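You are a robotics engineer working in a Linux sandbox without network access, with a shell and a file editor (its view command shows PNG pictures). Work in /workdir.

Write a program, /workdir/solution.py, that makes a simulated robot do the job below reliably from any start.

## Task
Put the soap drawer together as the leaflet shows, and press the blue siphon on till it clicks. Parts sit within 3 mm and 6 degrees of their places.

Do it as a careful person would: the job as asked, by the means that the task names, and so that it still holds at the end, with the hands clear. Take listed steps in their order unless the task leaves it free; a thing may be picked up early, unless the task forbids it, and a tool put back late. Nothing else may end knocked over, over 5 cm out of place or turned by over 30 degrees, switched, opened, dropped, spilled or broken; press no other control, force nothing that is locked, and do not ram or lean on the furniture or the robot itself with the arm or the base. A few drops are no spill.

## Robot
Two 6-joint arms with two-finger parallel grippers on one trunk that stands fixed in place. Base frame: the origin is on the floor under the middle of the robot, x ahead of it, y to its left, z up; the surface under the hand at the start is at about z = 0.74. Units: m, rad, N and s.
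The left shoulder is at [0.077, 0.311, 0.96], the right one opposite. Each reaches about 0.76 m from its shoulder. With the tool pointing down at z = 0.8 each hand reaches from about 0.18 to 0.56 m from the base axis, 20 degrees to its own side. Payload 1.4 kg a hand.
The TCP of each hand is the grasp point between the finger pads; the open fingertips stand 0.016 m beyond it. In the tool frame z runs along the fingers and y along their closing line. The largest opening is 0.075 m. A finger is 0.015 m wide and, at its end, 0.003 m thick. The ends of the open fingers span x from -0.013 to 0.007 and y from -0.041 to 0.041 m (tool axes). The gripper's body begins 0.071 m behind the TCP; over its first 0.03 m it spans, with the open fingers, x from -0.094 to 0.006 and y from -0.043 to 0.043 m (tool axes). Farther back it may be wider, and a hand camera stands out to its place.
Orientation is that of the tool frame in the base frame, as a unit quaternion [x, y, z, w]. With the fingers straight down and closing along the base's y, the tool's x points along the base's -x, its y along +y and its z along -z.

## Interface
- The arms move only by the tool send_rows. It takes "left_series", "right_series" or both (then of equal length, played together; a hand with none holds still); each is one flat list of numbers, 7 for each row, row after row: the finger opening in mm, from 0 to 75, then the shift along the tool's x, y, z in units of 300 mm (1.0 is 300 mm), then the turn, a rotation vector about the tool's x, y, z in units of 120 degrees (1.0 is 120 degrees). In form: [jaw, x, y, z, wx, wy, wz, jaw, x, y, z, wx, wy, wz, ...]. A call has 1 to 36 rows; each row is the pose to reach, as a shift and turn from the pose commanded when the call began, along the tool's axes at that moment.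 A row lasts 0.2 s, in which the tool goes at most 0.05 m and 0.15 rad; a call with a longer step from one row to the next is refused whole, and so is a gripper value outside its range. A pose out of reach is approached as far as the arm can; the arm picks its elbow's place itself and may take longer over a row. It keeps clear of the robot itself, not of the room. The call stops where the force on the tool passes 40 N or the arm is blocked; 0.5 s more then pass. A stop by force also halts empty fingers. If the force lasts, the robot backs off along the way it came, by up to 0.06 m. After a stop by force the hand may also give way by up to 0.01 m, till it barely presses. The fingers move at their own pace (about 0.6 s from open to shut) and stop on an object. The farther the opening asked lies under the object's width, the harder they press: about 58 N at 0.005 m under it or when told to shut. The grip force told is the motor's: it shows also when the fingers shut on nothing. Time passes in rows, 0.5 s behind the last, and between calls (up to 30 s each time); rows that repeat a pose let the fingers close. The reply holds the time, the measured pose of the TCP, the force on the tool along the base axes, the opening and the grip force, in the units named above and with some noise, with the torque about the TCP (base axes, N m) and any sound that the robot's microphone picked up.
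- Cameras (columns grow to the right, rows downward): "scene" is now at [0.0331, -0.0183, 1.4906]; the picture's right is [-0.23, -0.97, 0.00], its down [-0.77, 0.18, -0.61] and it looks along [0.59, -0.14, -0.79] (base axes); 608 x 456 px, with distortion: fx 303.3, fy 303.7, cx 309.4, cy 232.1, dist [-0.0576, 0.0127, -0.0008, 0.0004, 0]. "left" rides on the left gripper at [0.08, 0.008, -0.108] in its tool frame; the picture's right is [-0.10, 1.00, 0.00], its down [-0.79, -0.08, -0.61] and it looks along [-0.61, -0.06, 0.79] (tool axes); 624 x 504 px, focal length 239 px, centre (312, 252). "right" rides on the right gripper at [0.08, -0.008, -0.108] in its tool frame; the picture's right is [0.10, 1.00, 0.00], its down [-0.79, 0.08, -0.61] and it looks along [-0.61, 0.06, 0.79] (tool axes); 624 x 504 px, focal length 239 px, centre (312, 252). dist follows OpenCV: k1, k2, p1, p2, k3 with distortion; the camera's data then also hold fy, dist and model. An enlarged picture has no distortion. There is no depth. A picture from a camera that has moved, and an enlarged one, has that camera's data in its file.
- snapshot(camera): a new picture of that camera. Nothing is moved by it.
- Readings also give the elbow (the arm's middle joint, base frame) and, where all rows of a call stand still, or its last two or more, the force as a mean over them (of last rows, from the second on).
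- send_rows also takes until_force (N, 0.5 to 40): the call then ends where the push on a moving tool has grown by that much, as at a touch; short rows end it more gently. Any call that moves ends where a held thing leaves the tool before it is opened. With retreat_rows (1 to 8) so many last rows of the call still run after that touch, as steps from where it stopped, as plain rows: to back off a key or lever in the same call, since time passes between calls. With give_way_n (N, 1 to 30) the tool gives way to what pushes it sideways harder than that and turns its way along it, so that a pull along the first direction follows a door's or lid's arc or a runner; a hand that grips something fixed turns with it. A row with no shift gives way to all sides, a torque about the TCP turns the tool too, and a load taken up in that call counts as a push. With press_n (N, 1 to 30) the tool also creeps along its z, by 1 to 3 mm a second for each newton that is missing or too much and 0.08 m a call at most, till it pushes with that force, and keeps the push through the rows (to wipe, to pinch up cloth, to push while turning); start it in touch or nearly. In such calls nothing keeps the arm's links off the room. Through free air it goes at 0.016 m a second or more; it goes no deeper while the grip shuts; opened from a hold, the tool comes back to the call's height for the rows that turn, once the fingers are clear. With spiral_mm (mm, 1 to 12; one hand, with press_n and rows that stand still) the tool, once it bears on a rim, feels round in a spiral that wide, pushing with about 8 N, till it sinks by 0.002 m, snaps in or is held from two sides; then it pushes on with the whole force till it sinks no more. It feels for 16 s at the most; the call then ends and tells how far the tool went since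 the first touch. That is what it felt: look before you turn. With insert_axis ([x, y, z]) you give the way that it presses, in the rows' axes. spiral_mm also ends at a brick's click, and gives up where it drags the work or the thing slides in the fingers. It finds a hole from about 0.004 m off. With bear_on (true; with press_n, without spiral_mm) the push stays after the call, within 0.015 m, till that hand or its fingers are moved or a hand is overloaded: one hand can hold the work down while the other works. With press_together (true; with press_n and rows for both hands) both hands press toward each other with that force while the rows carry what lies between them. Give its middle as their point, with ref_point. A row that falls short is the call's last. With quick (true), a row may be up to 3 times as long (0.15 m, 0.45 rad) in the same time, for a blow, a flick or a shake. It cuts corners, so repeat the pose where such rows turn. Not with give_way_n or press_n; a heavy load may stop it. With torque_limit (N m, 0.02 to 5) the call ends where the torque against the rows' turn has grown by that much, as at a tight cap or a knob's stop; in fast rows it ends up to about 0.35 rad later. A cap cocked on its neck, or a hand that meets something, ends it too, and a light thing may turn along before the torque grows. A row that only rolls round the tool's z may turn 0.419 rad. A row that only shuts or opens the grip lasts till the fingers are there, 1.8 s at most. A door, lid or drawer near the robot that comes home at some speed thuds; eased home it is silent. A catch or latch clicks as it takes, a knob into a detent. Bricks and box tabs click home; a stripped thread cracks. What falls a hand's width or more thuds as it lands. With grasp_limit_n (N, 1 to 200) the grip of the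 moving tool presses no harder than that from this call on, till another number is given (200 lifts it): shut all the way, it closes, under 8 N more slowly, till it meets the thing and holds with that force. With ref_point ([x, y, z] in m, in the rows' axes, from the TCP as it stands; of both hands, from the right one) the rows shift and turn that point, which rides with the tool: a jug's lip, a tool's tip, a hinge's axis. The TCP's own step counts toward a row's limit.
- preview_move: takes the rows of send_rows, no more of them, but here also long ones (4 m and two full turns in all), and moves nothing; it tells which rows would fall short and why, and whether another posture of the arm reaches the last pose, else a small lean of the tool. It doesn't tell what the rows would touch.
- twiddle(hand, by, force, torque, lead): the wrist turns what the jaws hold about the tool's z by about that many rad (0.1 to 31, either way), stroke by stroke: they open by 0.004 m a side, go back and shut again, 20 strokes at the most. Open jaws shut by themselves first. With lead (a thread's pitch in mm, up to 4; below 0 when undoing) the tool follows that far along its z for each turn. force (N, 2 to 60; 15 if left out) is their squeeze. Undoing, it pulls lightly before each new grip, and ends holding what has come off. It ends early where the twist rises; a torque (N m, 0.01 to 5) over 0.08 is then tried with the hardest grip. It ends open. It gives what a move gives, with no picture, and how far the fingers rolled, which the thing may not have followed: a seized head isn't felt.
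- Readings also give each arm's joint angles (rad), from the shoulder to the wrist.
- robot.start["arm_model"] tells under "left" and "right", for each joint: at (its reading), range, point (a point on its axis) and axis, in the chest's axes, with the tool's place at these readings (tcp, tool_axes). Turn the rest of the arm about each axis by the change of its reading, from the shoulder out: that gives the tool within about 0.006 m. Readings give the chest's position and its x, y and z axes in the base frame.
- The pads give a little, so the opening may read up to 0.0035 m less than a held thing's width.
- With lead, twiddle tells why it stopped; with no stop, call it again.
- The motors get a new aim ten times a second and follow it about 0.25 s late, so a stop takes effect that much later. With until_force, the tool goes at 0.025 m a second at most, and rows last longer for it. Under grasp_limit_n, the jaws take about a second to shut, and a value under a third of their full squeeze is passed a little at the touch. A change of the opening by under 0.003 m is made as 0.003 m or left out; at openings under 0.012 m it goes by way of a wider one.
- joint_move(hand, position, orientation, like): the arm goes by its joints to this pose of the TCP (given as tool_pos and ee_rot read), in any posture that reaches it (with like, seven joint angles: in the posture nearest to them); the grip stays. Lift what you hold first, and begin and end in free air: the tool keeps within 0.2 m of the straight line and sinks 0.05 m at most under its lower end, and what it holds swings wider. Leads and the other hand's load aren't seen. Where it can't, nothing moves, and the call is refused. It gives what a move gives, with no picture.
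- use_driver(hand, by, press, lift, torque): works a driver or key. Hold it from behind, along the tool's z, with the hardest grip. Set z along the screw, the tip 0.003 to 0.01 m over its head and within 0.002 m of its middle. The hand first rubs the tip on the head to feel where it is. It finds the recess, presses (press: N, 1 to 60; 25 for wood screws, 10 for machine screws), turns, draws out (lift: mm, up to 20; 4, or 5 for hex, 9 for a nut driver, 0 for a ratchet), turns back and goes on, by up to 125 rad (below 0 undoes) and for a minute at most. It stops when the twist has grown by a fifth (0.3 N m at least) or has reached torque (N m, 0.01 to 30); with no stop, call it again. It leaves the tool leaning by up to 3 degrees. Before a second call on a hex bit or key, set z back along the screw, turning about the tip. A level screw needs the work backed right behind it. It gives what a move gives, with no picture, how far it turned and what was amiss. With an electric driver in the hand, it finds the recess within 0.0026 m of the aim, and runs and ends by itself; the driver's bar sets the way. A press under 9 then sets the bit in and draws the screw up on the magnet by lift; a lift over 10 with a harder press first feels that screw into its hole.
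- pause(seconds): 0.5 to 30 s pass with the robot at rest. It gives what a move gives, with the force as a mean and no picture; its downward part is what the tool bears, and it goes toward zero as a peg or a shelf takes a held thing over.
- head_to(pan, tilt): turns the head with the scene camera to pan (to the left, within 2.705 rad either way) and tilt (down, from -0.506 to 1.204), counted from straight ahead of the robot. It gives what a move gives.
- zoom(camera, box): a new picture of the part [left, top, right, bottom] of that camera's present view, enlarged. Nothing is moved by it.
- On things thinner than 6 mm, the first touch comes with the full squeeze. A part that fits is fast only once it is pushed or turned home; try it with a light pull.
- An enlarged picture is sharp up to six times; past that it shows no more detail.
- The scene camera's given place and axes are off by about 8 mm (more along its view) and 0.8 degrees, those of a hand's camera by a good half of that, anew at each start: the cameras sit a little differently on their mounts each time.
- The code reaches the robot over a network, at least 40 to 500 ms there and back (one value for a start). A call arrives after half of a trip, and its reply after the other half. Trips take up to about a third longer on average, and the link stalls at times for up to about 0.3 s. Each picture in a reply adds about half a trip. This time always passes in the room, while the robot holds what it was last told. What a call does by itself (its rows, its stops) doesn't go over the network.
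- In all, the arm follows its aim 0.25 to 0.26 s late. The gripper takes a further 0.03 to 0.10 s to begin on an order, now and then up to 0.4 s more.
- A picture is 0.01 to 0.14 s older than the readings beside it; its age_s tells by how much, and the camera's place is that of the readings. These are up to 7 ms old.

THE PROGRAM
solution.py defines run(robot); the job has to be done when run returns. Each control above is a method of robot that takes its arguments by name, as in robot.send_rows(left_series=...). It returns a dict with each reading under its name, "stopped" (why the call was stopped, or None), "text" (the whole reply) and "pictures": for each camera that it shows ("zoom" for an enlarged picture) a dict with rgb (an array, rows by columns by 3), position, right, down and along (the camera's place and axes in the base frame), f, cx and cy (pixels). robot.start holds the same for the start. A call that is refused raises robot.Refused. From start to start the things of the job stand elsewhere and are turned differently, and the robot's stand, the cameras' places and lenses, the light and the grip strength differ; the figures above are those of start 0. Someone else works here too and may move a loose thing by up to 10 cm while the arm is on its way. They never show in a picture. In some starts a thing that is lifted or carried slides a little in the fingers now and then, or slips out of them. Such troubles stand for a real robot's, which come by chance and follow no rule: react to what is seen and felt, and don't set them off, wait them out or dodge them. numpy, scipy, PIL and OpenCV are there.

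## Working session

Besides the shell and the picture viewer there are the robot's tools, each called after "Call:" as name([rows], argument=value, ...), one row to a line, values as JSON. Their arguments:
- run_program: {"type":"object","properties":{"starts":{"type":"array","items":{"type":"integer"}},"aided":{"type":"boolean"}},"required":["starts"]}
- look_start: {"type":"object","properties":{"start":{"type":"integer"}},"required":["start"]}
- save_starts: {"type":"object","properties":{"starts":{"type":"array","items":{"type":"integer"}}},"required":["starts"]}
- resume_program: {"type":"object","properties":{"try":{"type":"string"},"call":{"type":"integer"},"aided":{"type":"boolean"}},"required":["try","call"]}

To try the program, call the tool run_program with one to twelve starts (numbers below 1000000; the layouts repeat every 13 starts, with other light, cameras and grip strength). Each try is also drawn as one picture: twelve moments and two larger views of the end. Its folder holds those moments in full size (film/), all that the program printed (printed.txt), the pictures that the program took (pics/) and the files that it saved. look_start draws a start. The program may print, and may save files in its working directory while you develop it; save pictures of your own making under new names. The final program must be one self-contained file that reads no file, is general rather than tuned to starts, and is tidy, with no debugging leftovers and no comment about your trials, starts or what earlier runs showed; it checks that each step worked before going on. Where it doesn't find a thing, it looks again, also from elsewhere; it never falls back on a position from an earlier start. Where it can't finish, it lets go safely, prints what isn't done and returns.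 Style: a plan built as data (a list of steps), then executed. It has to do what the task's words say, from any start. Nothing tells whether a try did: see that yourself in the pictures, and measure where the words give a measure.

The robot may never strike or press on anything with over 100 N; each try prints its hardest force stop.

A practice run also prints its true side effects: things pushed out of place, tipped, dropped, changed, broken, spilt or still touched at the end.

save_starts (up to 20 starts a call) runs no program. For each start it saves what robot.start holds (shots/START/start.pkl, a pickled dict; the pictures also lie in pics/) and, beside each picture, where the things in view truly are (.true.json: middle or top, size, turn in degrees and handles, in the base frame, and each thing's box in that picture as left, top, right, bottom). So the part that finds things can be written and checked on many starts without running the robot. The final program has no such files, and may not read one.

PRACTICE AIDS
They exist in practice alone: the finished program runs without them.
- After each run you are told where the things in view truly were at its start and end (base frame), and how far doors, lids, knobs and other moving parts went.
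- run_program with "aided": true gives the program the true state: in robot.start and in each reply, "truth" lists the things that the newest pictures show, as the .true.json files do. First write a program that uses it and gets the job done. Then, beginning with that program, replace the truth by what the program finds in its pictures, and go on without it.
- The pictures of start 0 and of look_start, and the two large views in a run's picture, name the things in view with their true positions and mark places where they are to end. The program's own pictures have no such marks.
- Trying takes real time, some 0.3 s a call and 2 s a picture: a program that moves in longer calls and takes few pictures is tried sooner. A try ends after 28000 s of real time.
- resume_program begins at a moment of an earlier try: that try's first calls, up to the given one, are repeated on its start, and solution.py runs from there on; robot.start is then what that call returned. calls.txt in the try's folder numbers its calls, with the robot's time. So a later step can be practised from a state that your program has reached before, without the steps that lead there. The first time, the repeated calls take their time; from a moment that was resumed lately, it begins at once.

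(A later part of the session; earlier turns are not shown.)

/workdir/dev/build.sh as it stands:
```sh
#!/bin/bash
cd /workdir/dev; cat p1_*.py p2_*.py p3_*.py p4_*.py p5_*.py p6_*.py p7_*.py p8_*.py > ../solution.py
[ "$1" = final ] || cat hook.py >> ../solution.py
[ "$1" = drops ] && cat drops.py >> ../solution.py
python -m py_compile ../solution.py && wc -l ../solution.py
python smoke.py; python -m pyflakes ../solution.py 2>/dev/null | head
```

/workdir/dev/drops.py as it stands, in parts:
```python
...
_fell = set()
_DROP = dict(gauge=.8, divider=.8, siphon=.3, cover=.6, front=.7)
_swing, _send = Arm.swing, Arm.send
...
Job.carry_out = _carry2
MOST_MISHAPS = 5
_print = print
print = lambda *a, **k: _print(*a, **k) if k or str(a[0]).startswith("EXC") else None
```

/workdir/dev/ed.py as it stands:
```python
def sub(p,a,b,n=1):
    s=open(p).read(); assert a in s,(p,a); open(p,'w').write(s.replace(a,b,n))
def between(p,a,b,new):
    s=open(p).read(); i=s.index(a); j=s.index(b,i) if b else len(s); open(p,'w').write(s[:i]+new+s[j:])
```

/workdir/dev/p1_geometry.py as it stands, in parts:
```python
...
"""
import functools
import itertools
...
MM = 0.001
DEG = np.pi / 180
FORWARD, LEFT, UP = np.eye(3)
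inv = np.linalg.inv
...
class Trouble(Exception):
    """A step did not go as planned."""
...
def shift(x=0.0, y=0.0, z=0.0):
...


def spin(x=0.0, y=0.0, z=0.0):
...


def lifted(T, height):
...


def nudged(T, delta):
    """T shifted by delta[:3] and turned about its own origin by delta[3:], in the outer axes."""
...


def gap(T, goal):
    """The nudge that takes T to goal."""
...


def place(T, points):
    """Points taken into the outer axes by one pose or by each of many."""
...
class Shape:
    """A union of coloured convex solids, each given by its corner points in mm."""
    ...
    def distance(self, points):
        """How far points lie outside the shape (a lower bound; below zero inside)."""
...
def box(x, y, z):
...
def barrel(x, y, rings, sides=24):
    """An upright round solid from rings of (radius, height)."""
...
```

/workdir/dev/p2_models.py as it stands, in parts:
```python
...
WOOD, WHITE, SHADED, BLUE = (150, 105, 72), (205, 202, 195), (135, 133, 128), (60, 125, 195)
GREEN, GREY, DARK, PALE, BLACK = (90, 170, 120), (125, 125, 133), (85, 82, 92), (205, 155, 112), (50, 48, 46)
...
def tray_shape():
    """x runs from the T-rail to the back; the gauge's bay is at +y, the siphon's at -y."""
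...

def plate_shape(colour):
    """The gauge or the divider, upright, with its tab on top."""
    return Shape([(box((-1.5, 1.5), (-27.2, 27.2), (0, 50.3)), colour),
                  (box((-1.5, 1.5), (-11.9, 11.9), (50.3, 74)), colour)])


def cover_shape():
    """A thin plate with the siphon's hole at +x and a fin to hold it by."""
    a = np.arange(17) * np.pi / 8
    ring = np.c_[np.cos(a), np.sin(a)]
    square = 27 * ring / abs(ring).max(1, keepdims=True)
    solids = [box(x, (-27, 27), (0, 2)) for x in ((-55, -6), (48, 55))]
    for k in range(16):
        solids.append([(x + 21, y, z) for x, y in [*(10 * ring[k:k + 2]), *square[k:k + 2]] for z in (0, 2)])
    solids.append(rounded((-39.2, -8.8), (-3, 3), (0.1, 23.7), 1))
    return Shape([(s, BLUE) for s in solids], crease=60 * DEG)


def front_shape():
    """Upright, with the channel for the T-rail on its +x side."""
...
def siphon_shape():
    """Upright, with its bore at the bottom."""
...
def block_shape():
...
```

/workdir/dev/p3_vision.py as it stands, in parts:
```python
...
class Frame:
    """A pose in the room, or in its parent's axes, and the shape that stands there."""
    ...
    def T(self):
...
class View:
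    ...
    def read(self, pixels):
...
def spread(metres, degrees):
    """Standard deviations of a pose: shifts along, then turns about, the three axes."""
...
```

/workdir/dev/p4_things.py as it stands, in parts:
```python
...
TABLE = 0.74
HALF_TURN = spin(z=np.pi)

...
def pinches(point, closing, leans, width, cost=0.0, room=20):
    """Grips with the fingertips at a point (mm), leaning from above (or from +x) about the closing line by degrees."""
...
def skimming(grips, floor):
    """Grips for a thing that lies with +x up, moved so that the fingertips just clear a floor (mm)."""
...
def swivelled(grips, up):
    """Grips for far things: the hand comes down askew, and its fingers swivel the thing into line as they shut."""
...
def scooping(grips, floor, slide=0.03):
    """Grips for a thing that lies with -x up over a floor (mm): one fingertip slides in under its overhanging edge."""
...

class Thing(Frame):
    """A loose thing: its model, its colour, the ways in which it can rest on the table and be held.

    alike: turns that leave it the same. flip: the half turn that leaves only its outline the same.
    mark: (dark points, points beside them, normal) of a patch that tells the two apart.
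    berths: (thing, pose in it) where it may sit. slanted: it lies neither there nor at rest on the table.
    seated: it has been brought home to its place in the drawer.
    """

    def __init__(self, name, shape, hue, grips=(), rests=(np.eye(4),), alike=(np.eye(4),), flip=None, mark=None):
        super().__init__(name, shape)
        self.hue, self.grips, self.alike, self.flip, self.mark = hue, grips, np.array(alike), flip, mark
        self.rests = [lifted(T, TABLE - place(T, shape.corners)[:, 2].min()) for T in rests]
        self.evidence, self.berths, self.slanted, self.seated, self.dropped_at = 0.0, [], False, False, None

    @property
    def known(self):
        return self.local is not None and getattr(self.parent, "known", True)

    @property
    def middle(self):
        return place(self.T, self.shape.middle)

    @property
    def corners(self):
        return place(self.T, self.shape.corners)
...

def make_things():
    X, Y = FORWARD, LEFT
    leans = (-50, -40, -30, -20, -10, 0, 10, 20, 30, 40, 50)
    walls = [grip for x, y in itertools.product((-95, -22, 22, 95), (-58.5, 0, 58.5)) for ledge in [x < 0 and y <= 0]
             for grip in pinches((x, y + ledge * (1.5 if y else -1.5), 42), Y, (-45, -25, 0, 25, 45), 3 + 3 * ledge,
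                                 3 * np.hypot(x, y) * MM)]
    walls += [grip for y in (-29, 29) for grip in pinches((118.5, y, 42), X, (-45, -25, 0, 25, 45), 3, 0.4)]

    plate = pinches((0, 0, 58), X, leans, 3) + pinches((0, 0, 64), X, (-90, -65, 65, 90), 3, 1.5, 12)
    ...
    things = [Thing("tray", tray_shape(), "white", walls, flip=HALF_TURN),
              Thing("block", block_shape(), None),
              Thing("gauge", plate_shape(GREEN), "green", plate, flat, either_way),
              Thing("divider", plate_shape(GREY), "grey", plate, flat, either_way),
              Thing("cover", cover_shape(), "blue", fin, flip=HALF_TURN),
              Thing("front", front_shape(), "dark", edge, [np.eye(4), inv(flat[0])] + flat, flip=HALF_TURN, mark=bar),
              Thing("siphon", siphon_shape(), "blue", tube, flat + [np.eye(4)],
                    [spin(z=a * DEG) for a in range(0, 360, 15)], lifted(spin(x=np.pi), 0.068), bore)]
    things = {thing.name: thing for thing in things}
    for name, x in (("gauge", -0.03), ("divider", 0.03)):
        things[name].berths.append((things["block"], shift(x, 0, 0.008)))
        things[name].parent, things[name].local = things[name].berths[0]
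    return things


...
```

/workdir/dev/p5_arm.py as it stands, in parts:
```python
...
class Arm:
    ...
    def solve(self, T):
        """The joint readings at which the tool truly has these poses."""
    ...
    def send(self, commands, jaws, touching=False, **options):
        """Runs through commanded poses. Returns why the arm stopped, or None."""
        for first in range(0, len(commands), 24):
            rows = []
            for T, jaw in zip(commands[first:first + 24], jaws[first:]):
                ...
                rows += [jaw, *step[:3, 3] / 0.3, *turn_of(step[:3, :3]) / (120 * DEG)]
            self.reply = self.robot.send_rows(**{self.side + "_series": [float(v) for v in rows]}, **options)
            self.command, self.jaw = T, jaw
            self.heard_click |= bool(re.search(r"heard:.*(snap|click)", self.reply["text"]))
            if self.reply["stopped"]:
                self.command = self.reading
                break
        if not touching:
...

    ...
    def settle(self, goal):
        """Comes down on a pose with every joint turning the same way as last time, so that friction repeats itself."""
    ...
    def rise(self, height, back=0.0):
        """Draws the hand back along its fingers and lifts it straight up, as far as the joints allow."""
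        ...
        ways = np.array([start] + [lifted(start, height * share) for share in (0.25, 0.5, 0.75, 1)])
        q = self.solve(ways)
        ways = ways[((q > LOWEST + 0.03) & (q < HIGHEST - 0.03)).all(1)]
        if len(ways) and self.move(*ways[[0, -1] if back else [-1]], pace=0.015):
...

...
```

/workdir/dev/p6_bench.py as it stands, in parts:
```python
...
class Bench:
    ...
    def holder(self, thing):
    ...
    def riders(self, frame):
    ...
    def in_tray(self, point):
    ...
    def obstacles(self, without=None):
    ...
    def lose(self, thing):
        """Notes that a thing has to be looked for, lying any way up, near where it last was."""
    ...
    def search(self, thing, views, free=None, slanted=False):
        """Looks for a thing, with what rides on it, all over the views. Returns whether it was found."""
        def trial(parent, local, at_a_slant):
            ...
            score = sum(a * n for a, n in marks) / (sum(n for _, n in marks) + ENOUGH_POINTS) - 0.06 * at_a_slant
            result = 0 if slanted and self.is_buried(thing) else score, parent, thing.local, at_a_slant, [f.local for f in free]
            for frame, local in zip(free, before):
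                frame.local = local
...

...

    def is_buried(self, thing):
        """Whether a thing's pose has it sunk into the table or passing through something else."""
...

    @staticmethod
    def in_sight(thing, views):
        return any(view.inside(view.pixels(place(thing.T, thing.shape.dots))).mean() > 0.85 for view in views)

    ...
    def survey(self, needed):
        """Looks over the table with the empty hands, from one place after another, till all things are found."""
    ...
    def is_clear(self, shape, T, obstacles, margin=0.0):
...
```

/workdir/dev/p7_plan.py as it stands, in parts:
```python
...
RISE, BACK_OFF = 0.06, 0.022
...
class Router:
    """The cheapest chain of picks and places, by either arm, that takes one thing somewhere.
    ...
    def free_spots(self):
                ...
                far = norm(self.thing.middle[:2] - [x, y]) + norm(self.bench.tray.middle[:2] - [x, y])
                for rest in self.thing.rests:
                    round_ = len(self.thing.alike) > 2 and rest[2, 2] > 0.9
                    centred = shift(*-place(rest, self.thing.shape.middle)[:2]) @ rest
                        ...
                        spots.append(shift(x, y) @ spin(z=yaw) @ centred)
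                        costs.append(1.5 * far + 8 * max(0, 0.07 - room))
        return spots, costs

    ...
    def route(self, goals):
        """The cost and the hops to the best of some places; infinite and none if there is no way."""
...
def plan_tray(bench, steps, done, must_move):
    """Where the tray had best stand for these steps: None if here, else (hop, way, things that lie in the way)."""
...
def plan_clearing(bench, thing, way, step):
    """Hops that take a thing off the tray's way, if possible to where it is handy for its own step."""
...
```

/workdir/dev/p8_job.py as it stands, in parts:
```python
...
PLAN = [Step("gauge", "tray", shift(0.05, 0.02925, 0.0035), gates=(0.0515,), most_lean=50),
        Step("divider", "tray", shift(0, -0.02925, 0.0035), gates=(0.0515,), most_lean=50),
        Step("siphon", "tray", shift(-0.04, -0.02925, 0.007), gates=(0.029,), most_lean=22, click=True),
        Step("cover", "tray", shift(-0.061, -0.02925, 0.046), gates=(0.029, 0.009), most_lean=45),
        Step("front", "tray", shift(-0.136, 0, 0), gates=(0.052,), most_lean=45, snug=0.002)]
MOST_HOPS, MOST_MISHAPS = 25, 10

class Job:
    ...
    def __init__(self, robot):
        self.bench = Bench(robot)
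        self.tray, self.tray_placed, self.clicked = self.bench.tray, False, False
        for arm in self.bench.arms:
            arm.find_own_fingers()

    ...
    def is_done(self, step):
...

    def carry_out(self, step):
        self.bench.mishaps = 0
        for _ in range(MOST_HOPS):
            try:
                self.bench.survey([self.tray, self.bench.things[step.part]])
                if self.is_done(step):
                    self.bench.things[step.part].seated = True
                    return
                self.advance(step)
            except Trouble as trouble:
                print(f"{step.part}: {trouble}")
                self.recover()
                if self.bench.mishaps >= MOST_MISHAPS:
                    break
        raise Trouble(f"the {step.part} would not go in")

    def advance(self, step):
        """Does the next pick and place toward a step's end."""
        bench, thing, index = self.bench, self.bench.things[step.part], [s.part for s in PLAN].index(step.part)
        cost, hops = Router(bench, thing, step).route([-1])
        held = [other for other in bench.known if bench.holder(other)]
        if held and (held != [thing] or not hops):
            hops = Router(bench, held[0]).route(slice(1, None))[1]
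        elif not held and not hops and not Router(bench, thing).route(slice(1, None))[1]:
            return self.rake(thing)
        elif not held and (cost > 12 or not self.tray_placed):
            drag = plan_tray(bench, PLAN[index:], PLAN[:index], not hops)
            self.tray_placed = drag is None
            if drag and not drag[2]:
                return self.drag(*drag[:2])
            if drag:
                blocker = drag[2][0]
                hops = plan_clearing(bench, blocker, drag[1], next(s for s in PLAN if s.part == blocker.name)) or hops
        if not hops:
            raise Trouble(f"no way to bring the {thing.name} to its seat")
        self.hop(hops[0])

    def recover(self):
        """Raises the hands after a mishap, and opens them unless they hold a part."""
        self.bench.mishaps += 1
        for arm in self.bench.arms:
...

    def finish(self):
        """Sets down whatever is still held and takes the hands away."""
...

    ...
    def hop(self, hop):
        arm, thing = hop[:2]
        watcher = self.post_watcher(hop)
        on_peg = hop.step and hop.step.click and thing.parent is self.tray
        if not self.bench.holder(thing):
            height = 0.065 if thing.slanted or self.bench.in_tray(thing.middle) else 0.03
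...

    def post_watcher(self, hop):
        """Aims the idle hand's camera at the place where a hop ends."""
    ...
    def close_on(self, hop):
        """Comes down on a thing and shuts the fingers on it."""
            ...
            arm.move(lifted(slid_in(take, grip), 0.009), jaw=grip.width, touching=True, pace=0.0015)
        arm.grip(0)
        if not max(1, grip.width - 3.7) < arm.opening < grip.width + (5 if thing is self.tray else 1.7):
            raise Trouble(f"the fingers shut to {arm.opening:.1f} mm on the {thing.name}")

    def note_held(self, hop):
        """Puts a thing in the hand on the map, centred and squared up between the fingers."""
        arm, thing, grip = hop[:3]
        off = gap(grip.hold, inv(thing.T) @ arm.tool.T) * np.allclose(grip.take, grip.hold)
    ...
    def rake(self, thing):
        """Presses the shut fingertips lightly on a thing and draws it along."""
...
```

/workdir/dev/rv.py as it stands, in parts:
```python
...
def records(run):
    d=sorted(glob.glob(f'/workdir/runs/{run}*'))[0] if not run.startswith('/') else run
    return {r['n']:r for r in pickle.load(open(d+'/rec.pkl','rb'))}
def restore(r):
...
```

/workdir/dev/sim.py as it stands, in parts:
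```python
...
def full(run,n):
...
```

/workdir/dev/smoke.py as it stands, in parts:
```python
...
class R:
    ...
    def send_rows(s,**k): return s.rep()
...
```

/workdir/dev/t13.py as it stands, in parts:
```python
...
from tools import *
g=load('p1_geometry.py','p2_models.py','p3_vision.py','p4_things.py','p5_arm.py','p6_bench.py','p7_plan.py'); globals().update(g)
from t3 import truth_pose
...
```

View /tmp/a.png

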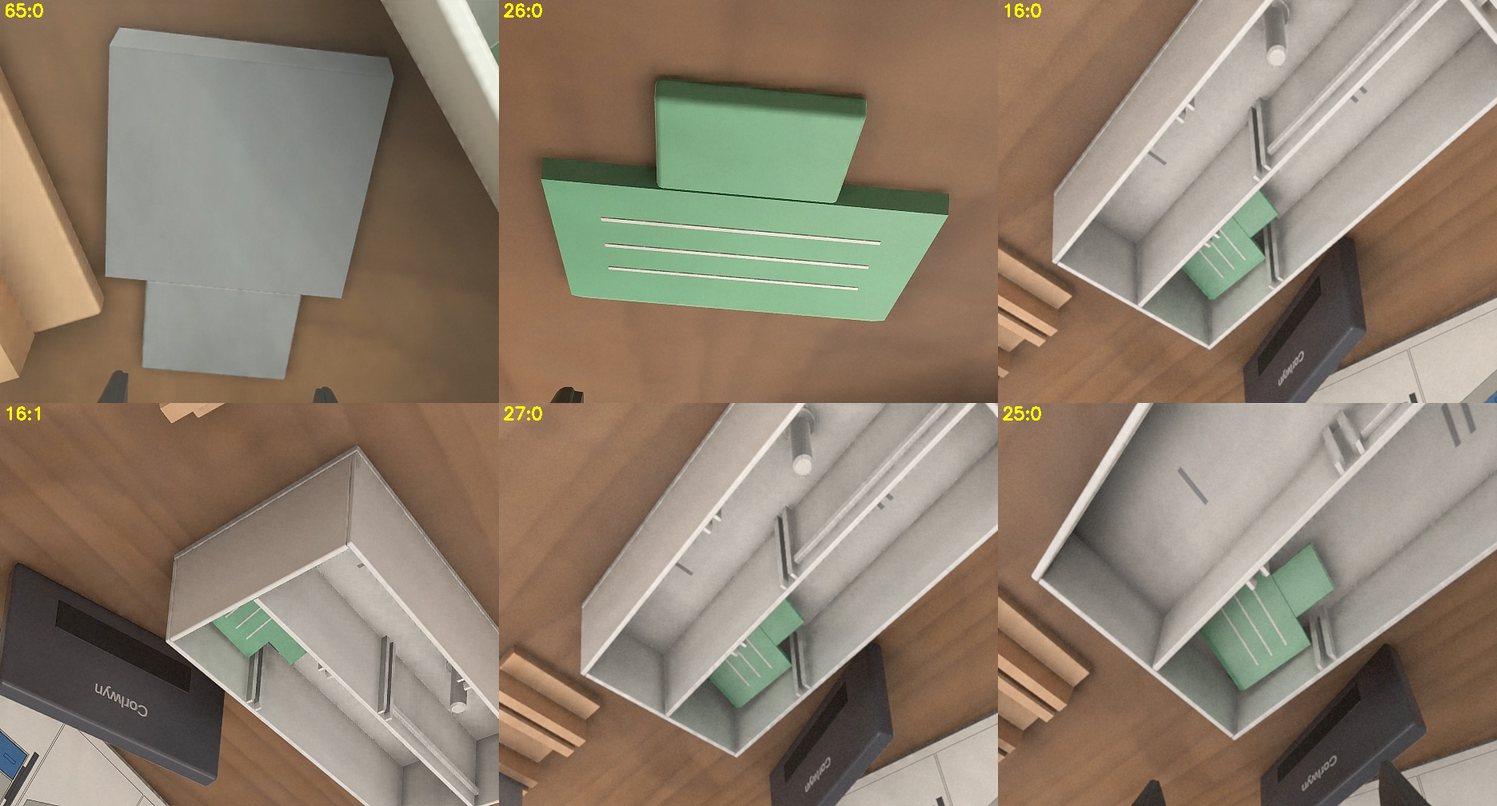

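```bash
cd /workdir/dev; python rv.py 028_start108 143:0 143:1 145:0 -c 3 -s 0.8; grep -A5 'close_on c636' ../runs/028_start108/log.txt | cut -c1-110; cat > t30.py <<'E'
from sim import *
for run,ns in(('028_start108',(143,144,145,148,150,153,154,155)),):
  R=records(run)
  for n in ns:
    r=R[n]; T=r['state']['left hand'][1]; print(n,(T[:3,3]*1000).round(1),(gap(r['read'][0],T)/spread(MM,1)).round(1))
E
python t30.py
```

```text
close_on c636 t750 front/left lean 10>10 w14 tray from [515. 305. 740.] to [496. 142. 740.]
  look#153 c639 l tool[-5.4 -0.1 7.1 0.3 -0.9 0.8] tr0.67/150 ga0.40/11 fr0.77/419
  look#154 c641 l tool[0.1 0.1 -0.7 -0.1 -0.3 0.0] tr0.43/17 fr0.74/209
  look#155 c643 l tool[0.1 0.2 -0.7 0.0 -0.1 0.0] tr0.43/15 fr0.77/205
   send c644 l n2 jaw12.9 read-cmd[-0.3 0.3 1.1 0.0 0.1 -0.0] F[-1.8 -0.2  0.9]
  look#156 c646 l tool[0.1 0.1 -0.3 0.1 -0.0 0.0] fr0.75/149 slid[1.4 -0.8 -1.8 0.4 -0.1 -0.1]
143 [503.6 282.5 888.2] [-2.9  1.1  5.4 -0.5  0.9  0.4]
144 [507.5 284.6 849.6] [-2.8  0.9  5.3 -0.7  0.7  0.4]
145 [507.1 285.3 819.2] [-2.6  1.   4.9 -0.8  0.6  0.5]
148 [516.6 327.4 887.1] [-8.3 -0.7  4.9 -0.5  1.3  0.7]
150 [523.  328.6 818.8] [-7.9 -0.2  4.1 -0.5  0.9  0.7]
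153 [508.7 304.9 887. ] [-8.1  0.3  5.1 -0.8  1.2  0.9]
154 [516.9 307.5 848.3] [-8.   0.5  4.6 -1.   0.9  0.9]
155 [516.  306.9 818.8] [-7.9  0.7  3.9 -0.9  0.8  0.9]
```

View /tmp/a.png

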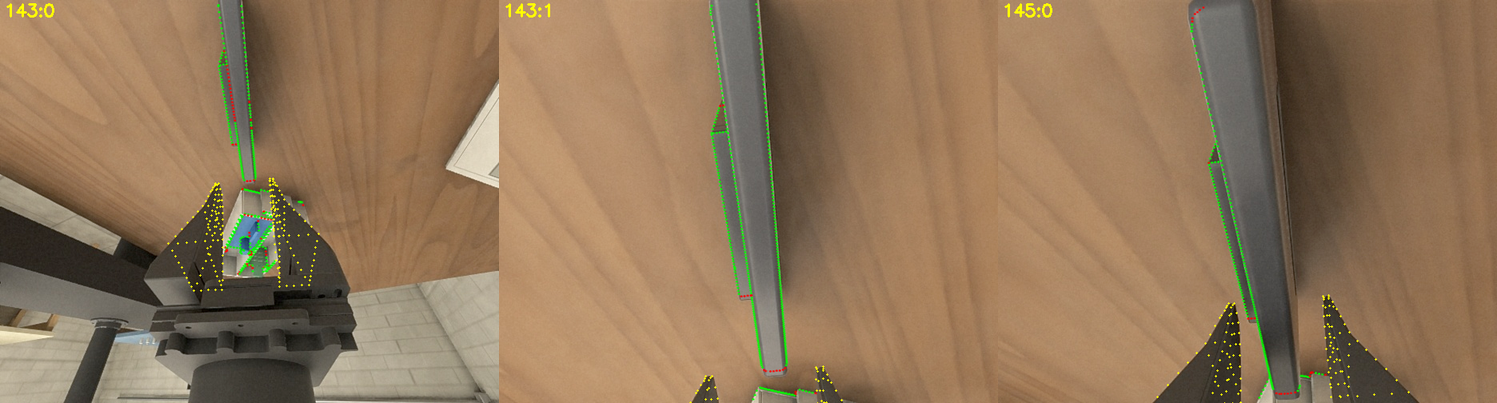

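```bash
cd /workdir/dev; cat > /tmp/e.py <<'E'
import sys; sys.path.insert(0,'/workdir/dev')
from ed import *
between('p2_models.py','def plate_shape(colour):','def cover_shape','''def plate_shape(colour, tab):
    """The gauge or the divider, upright, with a tab of some width on top."""
    return Shape([(box((-1.5, 1.5), (-27.2, 27.2), (0, 50.3)), colour),
                  (box((-1.5, 1.5), (-tab / 2, tab / 2), (50.3, 74)), colour)])


''')
between('p4_things.py','class Thing(Frame):','    @property\n    def known','''class Thing(Frame):
    """A loose thing: its model, its colour, the ways in which it can rest on the table and be held.

    tilts: ways to let it go from which it tips into a rest. alike: turns that leave it the same.
    flip: the half turn that leaves only its outline the same.
    mark: (dark points, points beside them, normal) of a patch that tells the two apart.
    berths: (thing, pose in it) where it may sit. slanted: it lies neither there nor at rest on the table.
    seated: it has been brought home to its place in the drawer.
    """

    def __init__(self, name, shape, hue, grips=(), rests=(AS_IS,), tilts=(), alike=(AS_IS,), flip=None, mark=None):
        super().__init__(name, shape)
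        self.hue, self.grips, self.alike, self.flip, self.mark = hue, grips, np.array(alike), flip, mark
        self.rests, self.tilts = ([lifted(T, TABLE - place(T, shape.corners)[:, 2].min()) for T in turns]
                                  for turns in (rests, tilts))
        self.evidence, self.berths, self.slanted, self.seated, self.dropped_at = 0.0, [], False, False, None

''')
sub('p4_things.py','HALF_TURN = spin(z=np.pi)','AS_IS, HALF_TURN, FLAT = np.eye(4), spin(z=np.pi), spin(y=np.pi / 2)\nLEANS = range(-50, 51, 10)')
between('p4_things.py','def make_things():','    things = {thing.name','''def make_tray():
    grips = [grip for y in (-29, 29) for grip in pinches((118.5, y, 42), FORWARD, (-45, -25, 0, 25, 45), 3, 0.4)]
    for x, y in itertools.product((-95, -22, 22, 95), (-58.5, 0, 58.5)):
        ledge = x < 0 and y <= 0
        point = x, y + ledge * (1.5 if y else -1.5), 42
        grips += pinches(point, LEFT, (-45, -25, 0, 25, 45), 3 + 3 * ledge, 3 * np.hypot(x, y) * MM)
    return Thing("tray", tray_shape(), "white", grips, flip=HALF_TURN)


def make_plate(name, colour, hue, tab):
    """A plate is held by its faces; only where it has fallen flat, by its edges."""
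    grips = pinches((0, 0, 58), FORWARD, LEANS, 3) + pinches((0, 0, 64), FORWARD, (-90, -65, 65, 90), 3, 1.5, 12)
    for y, z, leans in ((-18, 41, (0, 30, 45, 60, 90)), (-18, 25, (60, 90, 120)), (-18, 9, (90, 120, 150, 180)),
                        (0, 9, (160, 180, 200))):
        grips += pinches((0, y, z), FORWARD, leans, 3, 1.5, 12)
    grips += pinches((0, 0, 66), LEFT, (0, 25), tab, 1.5, 10)
    edges = pinches((0, 0, 61), LEFT, (45, 50, 70, 90), tab, 1.5, 14)
    edges += pinches((0, 0, 30), LEFT, (50, 70, 90, 110, 130), 54.4, 2, 14)
    for side in (-1, 1):
        edges += pinches((0, side * (15 + tab / 4), 25), UP, side * np.array((-15, 0, 25, 45)), 50.3, 2, 12)
    rests = FLAT, spin(x=np.pi / 2)
    return Thing(name, plate_shape(colour, tab), hue, grips + skimming(edges, -1.5), rests, alike=(AS_IS, HALF_TURN))


def make_cover():
    grips = pinches((-24, 0, 12.5), LEFT, LEANS, 6) + pinches((-24, 0, 12.5), FORWARD, LEANS, 30, 1.5, 14)
    grips += pinches((40, 0, 2), LEFT, (-40, 0, 40), 54, 3, 12)
    grips += pinches((-40, 0, 2), LEFT, (40, 0, -40, -110, -120, -140, -160, 170), 54, 3, 12)
    on_its_back, raised = spin(y=161.2 * DEG), [spin(y=slope * DEG) for slope in (50, 60)]
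    return Thing("cover", cover_shape(), "blue", grips, (AS_IS, on_its_back), raised, flip=HALF_TURN)


def make_front():
    grips = [grip for y, lean in itertools.product((-25, 0, 25), LEANS)
             for grip in pinches((0, y, 69 + min(3, abs(lean) / 10)), FORWARD, [lean], 14, 0.03 * abs(y), 24)]
    grips += swivelled(pinches((0, 0, 71), FORWARD, (-64, -55, -45, 45, 55, 64), 14), UP)
    ends = [grip for side in (-1, 1)
            for grip in pinches((0, -61 * side, 66), FORWARD, side * np.array((30, 50, 64)), 14, 2, 24)]
    grips += ends + scooping(ends + pinches((0, 0, 68), FORWARD, (-30, -15, 0, 15, 30), 14), 14.8)
    grips += skimming([grip for y in (-28.35, 28.35)
                       for grip in pinches((0, y, 37), LEFT, (40, 45, 52, 70, 90, 110, 130), 14.7, 1.5, 16)], 7)
    bar = [box([-7], (-35, -15, 15, 35), z) * MM for z in ((17, 24), (36, 43))] + [-FORWARD]
    return Thing("front", front_shape(), "dark", grips, (AS_IS, inv(FLAT), FLAT), flip=HALF_TURN, mark=bar)


def make_siphon():
    grips = pinches((0, 0, 54), LEFT, (0, 10, 20), 18, 0, 16) + pinches((-1.7, 0, 50), LEFT, (-45, -50, -56, -62), 18)
    grips += pinches((-1.7, 0, 34), LEFT, range(-45, -136, -15), 18) + pinches((0.5, 0, 34), UP, (-15, 0, 15), 68, 4)
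    grips += pinches((0, 0, 59), LEFT, (0, -30, -60, -90), 18, 2, 8)
    grips += pinches((0, 0, 9), LEFT, (-90, -120, -150, 180), 18, 2, 8)
    grips += swivelled(pinches((-1.7, 0, 34), LEFT, (-45, -135), 18), FORWARD)
    ring = barrel(0, 0, [(MM, 0)], 12)
    return Thing("siphon", siphon_shape(), "blue", grips, (FLAT, AS_IS), alike=[spin(z=a * DEG) for a in range(0, 360, 15)],
                 flip=lifted(spin(x=np.pi), 0.068), mark=(2.5 * ring, 7.4 * ring, -UP))


def make_things():
    things = [make_tray(), Thing("block", block_shape(), None), make_plate("gauge", GREEN, "green", 23.8),
              make_plate("divider", GREY, "grey", 35.8), make_cover(), make_front(), make_siphon()]
''')
p='p7_plan.py'
sub(p,'''                for rest in self.thing.rests:
''','''                for k, rest in enumerate(self.thing.rests + self.thing.tilts):
''')
sub(p,'''costs.append(1.5 * far + 8 * max(0, 0.07 - room))''','''costs.append(1.5 * far + 8 * max(0, 0.07 - room) + 3 * (k >= len(self.thing.rests)))''')
E
python /tmp/e.py; cat > t31.py <<'E'
from sim import *
import re,collections,os
def state(run,pat):
    d=f'/workdir/runs/{run}'; L=open(d+'/log.txt').read(); i=re.search(pat,L).start()
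    n=int(re.findall(r'#(\d+)',L[:i])[-1]); B,V=full(d,n)
    B.leaflet=Frame('leaflet',Shape([(np.vstack([box((790,860),(-300,300),[740]),box((860,930),(-300,300),[1000])]),WHITE)]),np.eye(4)); return B
runs=sorted(os.path.basename(d) for d in glob.glob('/workdir/runs/025_*') if os.path.exists(d+'/rec.pkl'))
def kind(h):
    if h.step: return h.step.base[0]
    return 'fs'[int(abs(h.goal[2,1])>.9)] if h.thing.name in('gauge','divider') else 'u%.0f'%np.degrees(np.arccos(h.goal[2,2]))
if __name__=='__main__':
 rng=np.random.default_rng(0)
 for name,rest,pat in(('gauge',0,'close_on.*gauge'),('divider',0,'close_on.*divider'),('gauge',1,'close_on.*gauge'),('cover',1,'close_on.*cover.*tray')):
  C=collections.Counter()
  for run in runs:
    try: B=state(run,pat)
    except AttributeError: continue
    th=B.things[name]; st=[s for s in PLAN if s.part==name][0]; a=th.middle; b=(B.tray.T@st.seat)[:3,3]; k=0
    while k<4:
        p=a+(b-a)*rng.random()+rng.normal(0,.04,3); r=th.rests[rest]
        th.parent=None; th.local=shift(*p[:2])@spin(z=rng.uniform(0,6.3))@shift(*-place(r,th.shape.middle)[:2])@r
        if B.in_tray(th.middle) or not B.is_clear(th.shape,lifted(th.T,.003),B.obstacles(th),.002): continue
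        k+=1; c,h=Router(B,th,st).route([-1])
        C[''.join(kind(x) for x in h) or ('aside' if Router(B,th).route(slice(1,None))[1] else 'rake')]+=1
  print(name,rest,dict(C),flush=True)
E
timeout 570 python t31.py
```

```text
gauge 0 {'bt': 5, 'fbt': 19, 'fst': 10, 'st': 6, 'rake': 4}
divider 0 {'fbt': 18, 'bt': 12, 'st': 1, 'rake': 1, 'aside': 4}
gauge 1 {'st': 34, 't': 1, 'bt': 7, 'rake': 2}
cover 1 {'u161u60t': 19, 'u60t': 11, 'rake': 5, 'u161u50t': 1}
```

```bash
cd /workdir/dev; cat > /tmp/e.py <<'E'
import sys; sys.path.insert(0,'/workdir/dev')
from ed import *
p='p6_bench.py'
between(p,'    def is_buried(self, thing):','    @staticmethod\n    def in_sight','''    def could_lie_so(self, thing):
        """Whether a thing's pose has it borne under its middle, and neither sunk into the table nor into anything else."""
        points = place(thing.T, thing.shape.dots)
        gaps = [(points, points[:, 2] - TABLE)]
        for other in self.known:
            if other is not thing:
                theirs = place(other.T, other.shape.dots)
                gaps += [(points, other.shape.distance(place(inv(other.T), points))),
                         (theirs, thing.shape.distance(place(inv(thing.T), theirs)))]
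        points, gaps = (np.concatenate(column) for column in zip(*gaps))
        if not -0.003 < gaps.min() < 0.004:
            return False
        support = cv2.convexHull(points[gaps < 0.004, :2].astype(np.float32))
        return cv2.pointPolygonTest(support, tuple(thing.middle[:2]), True) > -0.008

''')
sub(p,'''            result = 0 if slanted and self.is_buried(thing) else score, parent, thing.local, at_a_slant, [f.local for f in free]
''','''            if slanted and not parent and not self.could_lie_so(thing):
                score = 0
            result = score, parent, thing.local, at_a_slant, [frame.local for frame in free]
''')
p='p5_arm.py'
sub(p,'''        q = self.solve(ways)
        ways = ways[''','''        q = self.solve(np.array([nudged(T, -self.residual) for T in ways]))
        ways = ways[''')
sub(p,'''            self.reply = self.robot.send_rows(**{self.side + "_series": [float(v) for v in rows]}, **options)
''','''            try:
                self.reply = self.robot.send_rows(**{self.side + "_series": [float(v) for v in rows]}, **options)
            except self.robot.Refused as refusal:
                raise Trouble(f"the {self.side} arm refused a move: {refusal}") from refusal
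''')
p='p8_job.py'
sub(p,'MOST_HOPS, MOST_MISHAPS = 25, 10','MOST_HOPS, MOST_MISHAPS, MOST_DRAGS = 25, 10, 3')
sub(p,'''        self.tray, self.tray_placed, self.clicked = self.bench.tray, False, False
''','''        self.tray, self.tray_placed, self.drags, self.clicked = self.bench.tray, False, 0, False
''')
between(p,'    def carry_out(self, step):','    def finish(self):','''    def carry_out(self, step):
        self.bench.mishaps = self.drags = 0
        for _ in range(MOST_HOPS):
            try:
                self.bench.survey([self.tray, self.bench.things[step.part]])
                if self.is_done(step):
                    self.bench.things[step.part].seated = True
                    return
                if self.bench.mishaps >= MOST_MISHAPS:
                    break
                self.advance(step)
            except Trouble as trouble:
                print(f"{step.part}: {trouble}")
                self.recover()
                if self.bench.mishaps > MOST_MISHAPS:
                    break
        raise Trouble(f"the {step.part} would not go in")

    def advance(self, step):
        """Does the next move toward a step's end: of its part, of the tray, or of what is in the tray's way."""
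        bench, thing, index = self.bench, self.bench.things[step.part], [s.part for s in PLAN].index(step.part)
        held = next((other for other in bench.known if bench.holder(other)), None)
        cost, hops = Router(bench, thing, step).route([-1]) if held in (None, thing) else (np.inf, [])
        if not held and (cost > 12 or not self.tray_placed) and self.drags < MOST_DRAGS:
            drag = plan_tray(bench, PLAN[index:], PLAN[:index], not hops)
            self.tray_placed = drag is None
            if drag and not drag[2]:
                return self.drag(*drag[:2])
            if drag:
                blocker = drag[2][0]
                hops = plan_clearing(bench, blocker, drag[1], next(s for s in PLAN if s.part == blocker.name)) or hops
        if not hops:
            bench.mishaps += 1
            hops = Router(bench, held or thing).route(slice(1, None))[1]
        if hops:
            self.hop(hops[0])
        elif held:
            raise Trouble(f"no place to put the {held.name} down")
        else:
            self.rake(thing)

    def recover(self):
        """Raises the hands after a mishap, and opens them unless they hold a part."""
        self.bench.mishaps += 1
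        for arm in self.bench.arms:
            for thing in self.bench.riders(arm.tool):
                if arm.opening < 1:
                    self.bench.lose(thing)
            if arm.tool.T[2, 3] < TABLE + 0.14:
                with contextlib.suppress(Trouble):
                    if not self.bench.riders(arm.tool):
                        arm.grip(max(arm.jaw, arm.opening + 10))
                    arm.rise(RISE)

''')
sub('p1_geometry.py','import functools','import contextlib\nimport functools')
sub(p,'''        self.post_watcher(hop)
        self.close_on(hop)
        hold = inv''','''        self.drags += 1
        self.post_watcher(hop)
        self.close_on(hop)
        hold = inv''')
sub(p,'''        arm.grip(0)
        if not max(1''','''        arm.grip(0)
        if thing.name == "front" and thing.T[2, 2] > 0.9 and arm.opening > grip.width + 3:
            # The fingertips have caught the channel on its back.
            arm.grip(grip.opening)
            arm.settle(lifted(take, 0.005))
            arm.grip(0)
        if not max(1''')
sub('drops.py','MOST_MISHAPS = 5','MOST_MISHAPS = 7')
sub('drops.py','dict(gauge=.8, divider=.8, siphon=.3, cover=.6, front=.7)','dict(gauge=.9, divider=.9, siphon=.3, cover=.9, front=.7)')
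E
python /tmp/e.py; ./build.sh drops; cat > t32.py <<'E'
from sim import *
import re
for run in sys.argv[1:]:
  d=glob.glob(f'/workdir/runs/{run}*')[0]; R=records(d); L=open(d+'/log.txt').read()
  for name,res,n in re.findall(r'FOUND (\w+) (.*) #(\d+)',L):
    B,V=restore(R[int(n)]); th=B.things[name]; at=th.dropped_at; th.parent=th.local=None; th.dropped_at=at; t=time.time()
    ok=B.search(th,V,slanted=True)
    print(run[-3:],n,name[:2],res[:38],'->',ok and f"{(th.middle/MM).round().astype(int).tolist()} {th.T[2,:3].round(1).tolist()} {'slant'*th.slanted}".replace(', ',','),flush=True)
E
timeout 570 python t32.py 028_start107 028_start112 028_start111 | cut -c1-110
```

```text
2152 ../solution.py
smoke ok
107 8 ga [488,-178,746] up[-1.0,-0.1,-0.1] slan -> [488,-178,746] [-1.0,-0.1,-0.1] slant
107 172 co False -> False
107 174 co False -> False
107 178 co [458,90,749] up[-0.3,-0.0,-0.9] slant -> [458,90,748] [-0.3,-0.0,-0.9] 
107 186 co [425,73,749] up[-0.3,0.0,-0.9] slant -> [425,73,748] [-0.3,-0.0,-0.9] 
107 193 co [369,65,749] up[-0.3,0.0,-0.9] slant -> [369,65,748] [-0.3,0.0,-0.9] 
107 200 co [374,63,749] up[-0.3,0.0,-0.9] slant -> [374,63,748] [-0.3,0.0,-0.9] 
107 207 co [384,63,770] up[-0.3,-0.0,0.9] slant -> [377,63,748] [-0.3,-0.0,-0.9] 
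107 235 fr [474,261,751] up[1.0,0.0,0.0] -> [474,261,751] [1.0,0.0,0.0] 
107 246 fr [445,272,751] up[1.0,0.0,0.0] -> [445,272,751] [1.0,0.0,0.0] 
107 265 fr [467,248,779] up[0.0,0.0,1.0] -> [467,248,779] [0.0,0.0,1.0] 
112 8 ga False -> False
112 10 ga False -> False
112 14 ga False -> False
112 16 ga [531,59,750] up[-1.0,-0.2,0.0] slant I -> False
112 25 ga False -> False
112 27 ga [529,61,756] up[0.9,0.4,0.0] slant INT -> False
112 34 ga False -> False
112 36 ga [529,62,756] up[-0.9,-0.4,-0.0] slant  -> False
112 43 ga False -> False
112 45 ga False -> False
112 49 ga [529,58,749] up[-1.0,-0.2,-0.0] slant  -> False
112 57 ga False -> False
112 59 ga False -> False
112 63 ga False -> [530,57,749] [-1.0,-0.2,-0.0] slant
112 65 ga False -> False
112 69 ga [530,58,748] up[-1.0,-0.2,-0.0] slant  -> False
112 77 ga False -> False
112 79 ga [532,64,757] up[0.9,0.4,0.0] slant INT -> False
112 86 ga False -> False
112 88 ga [559,77,755] up[0.9,-0.3,0.1] slant IN -> False
112 93 ga False -> [531,62,748] [-1.0,-0.2,-0.0] slant
112 95 ga False -> False
112 99 ga False -> False
112 101 ga False -> False
112 113 di False -> False
112 115 di [499,-19,766] up[-0.7,-0.0,0.7] slant -> [499,-19,766] [-0.7,-0.0,0.7] slant
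112 119 ga [536,60,749] up[1.0,0.3,-0.0] slant IN -> False
112 136 si [324,134,749] up[-1.0,-0.0,-0.0] -> [324,134,749] [-1.0,-0.0,-0.0] 
112 182 fr [344,78,779] up[-0.0,-0.0,1.0] -> [344,79,779] [-0.0,-0.0,1.0] 
111 9 fr [521,236,779] up[0.0,0.0,1.0] -> [522,237,779] [-0.0,-0.0,1.0] 
111 22 ga [353,-66,797] up[1.0,-0.0,0.0] slant I -> [353,-63,789] [-0.9,-0.4,0.2] slant
111 43 di [338,-235,742] up[-1.0,-0.0,-0.0] -> [338,-235,742] [-1.0,-0.0,-0.0] 
```

```bash
cd /workdir/dev; ls; wc -l p*.py; cat build.sh; cat sm.sh
```

```text
armerr.pkl
bak026
base0.py
build.sh
drops.py
e1.py
e2.py
e3.py
e4.py
e5.py
e6.py
e7.py
ed.py
hook.py
kin0.py
p1_geometry.py
p2_models.py
p3_vision.py
p4_things.py
p5_arm.py
p6_bench.py
p7_plan.py
p8_job.py
rv.py
sim.py
sm.sh
smoke.py
t1.py
t10.py
t11.py
t12.py
t13.py
t14.py
t15.py
t16.py
t17.py
t18.py
t19.py
t2.py
t20.py
t21.py
t22.py
t23.py
t24.py
t25.py
t26.py
t27.py
t28.py
t29.py
t3.py
t30.py
t31.py
t32.py
t4.py
t5.py
t6.py
t7.py
t8.py
t9.py
tools.py
trayviews.pkl
   174 p1_geometry.py
    77 p2_models.py
   194 p3_vision.py
   337 p4_things.py
   226 p5_arm.py
   431 p6_bench.py
   293 p7_plan.py
   306 p8_job.py
  2038 total
#!/bin/bash
cd /workdir/dev; cat p1_*.py p2_*.py p3_*.py p4_*.py p5_*.py p6_*.py p7_*.py p8_*.py > ../solution.py
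[ "$1" = final ] || cat hook.py >> ../solution.py
[ "$1" = drops ] && cat drops.py >> ../solution.py
python -m py_compile ../solution.py && wc -l ../solution.py
python smoke.py; python -m pyflakes ../solution.py 2>/dev/null | head
#!/bin/bash
# compact summary of logs
for d in /workdir/runs/$1*; do echo "== $(basename $d)"; grep -E '^(close_on|drag|FOUND|FAILED|DONE|RECOVER|calls)|!!|Error|Trouble:' $d/log.txt | grep -v -e 'heard: snap' -e 'RECOVER it slipped' | sed -E 's/ (from|to) \[[^]]*\]//g; s/close_on c[0-9]+ t[0-9]+ //; s/^drag.*/drag/; s/^DONE (..).*/OK-\1/; s/ lean /:/; s/stopped in row [0-9]+ //; s/ +/ /g; s/.*forced drop.*/DROP/; s/.*left the tool.*/SLIP/; s/\/(l|r)(eft|ight)/\/\1/; s/^FOUND [a-z]+/@/; s/RECOVER (the )?/R:/; s/-0\.0/0/g; s/0\.0/0/g' | cut -c1-110 | uniq -c | sed -E 's/^ +1 //; s/^ +([0-9]+) /\1x /' | tr '\n' ';'; echo; done
```

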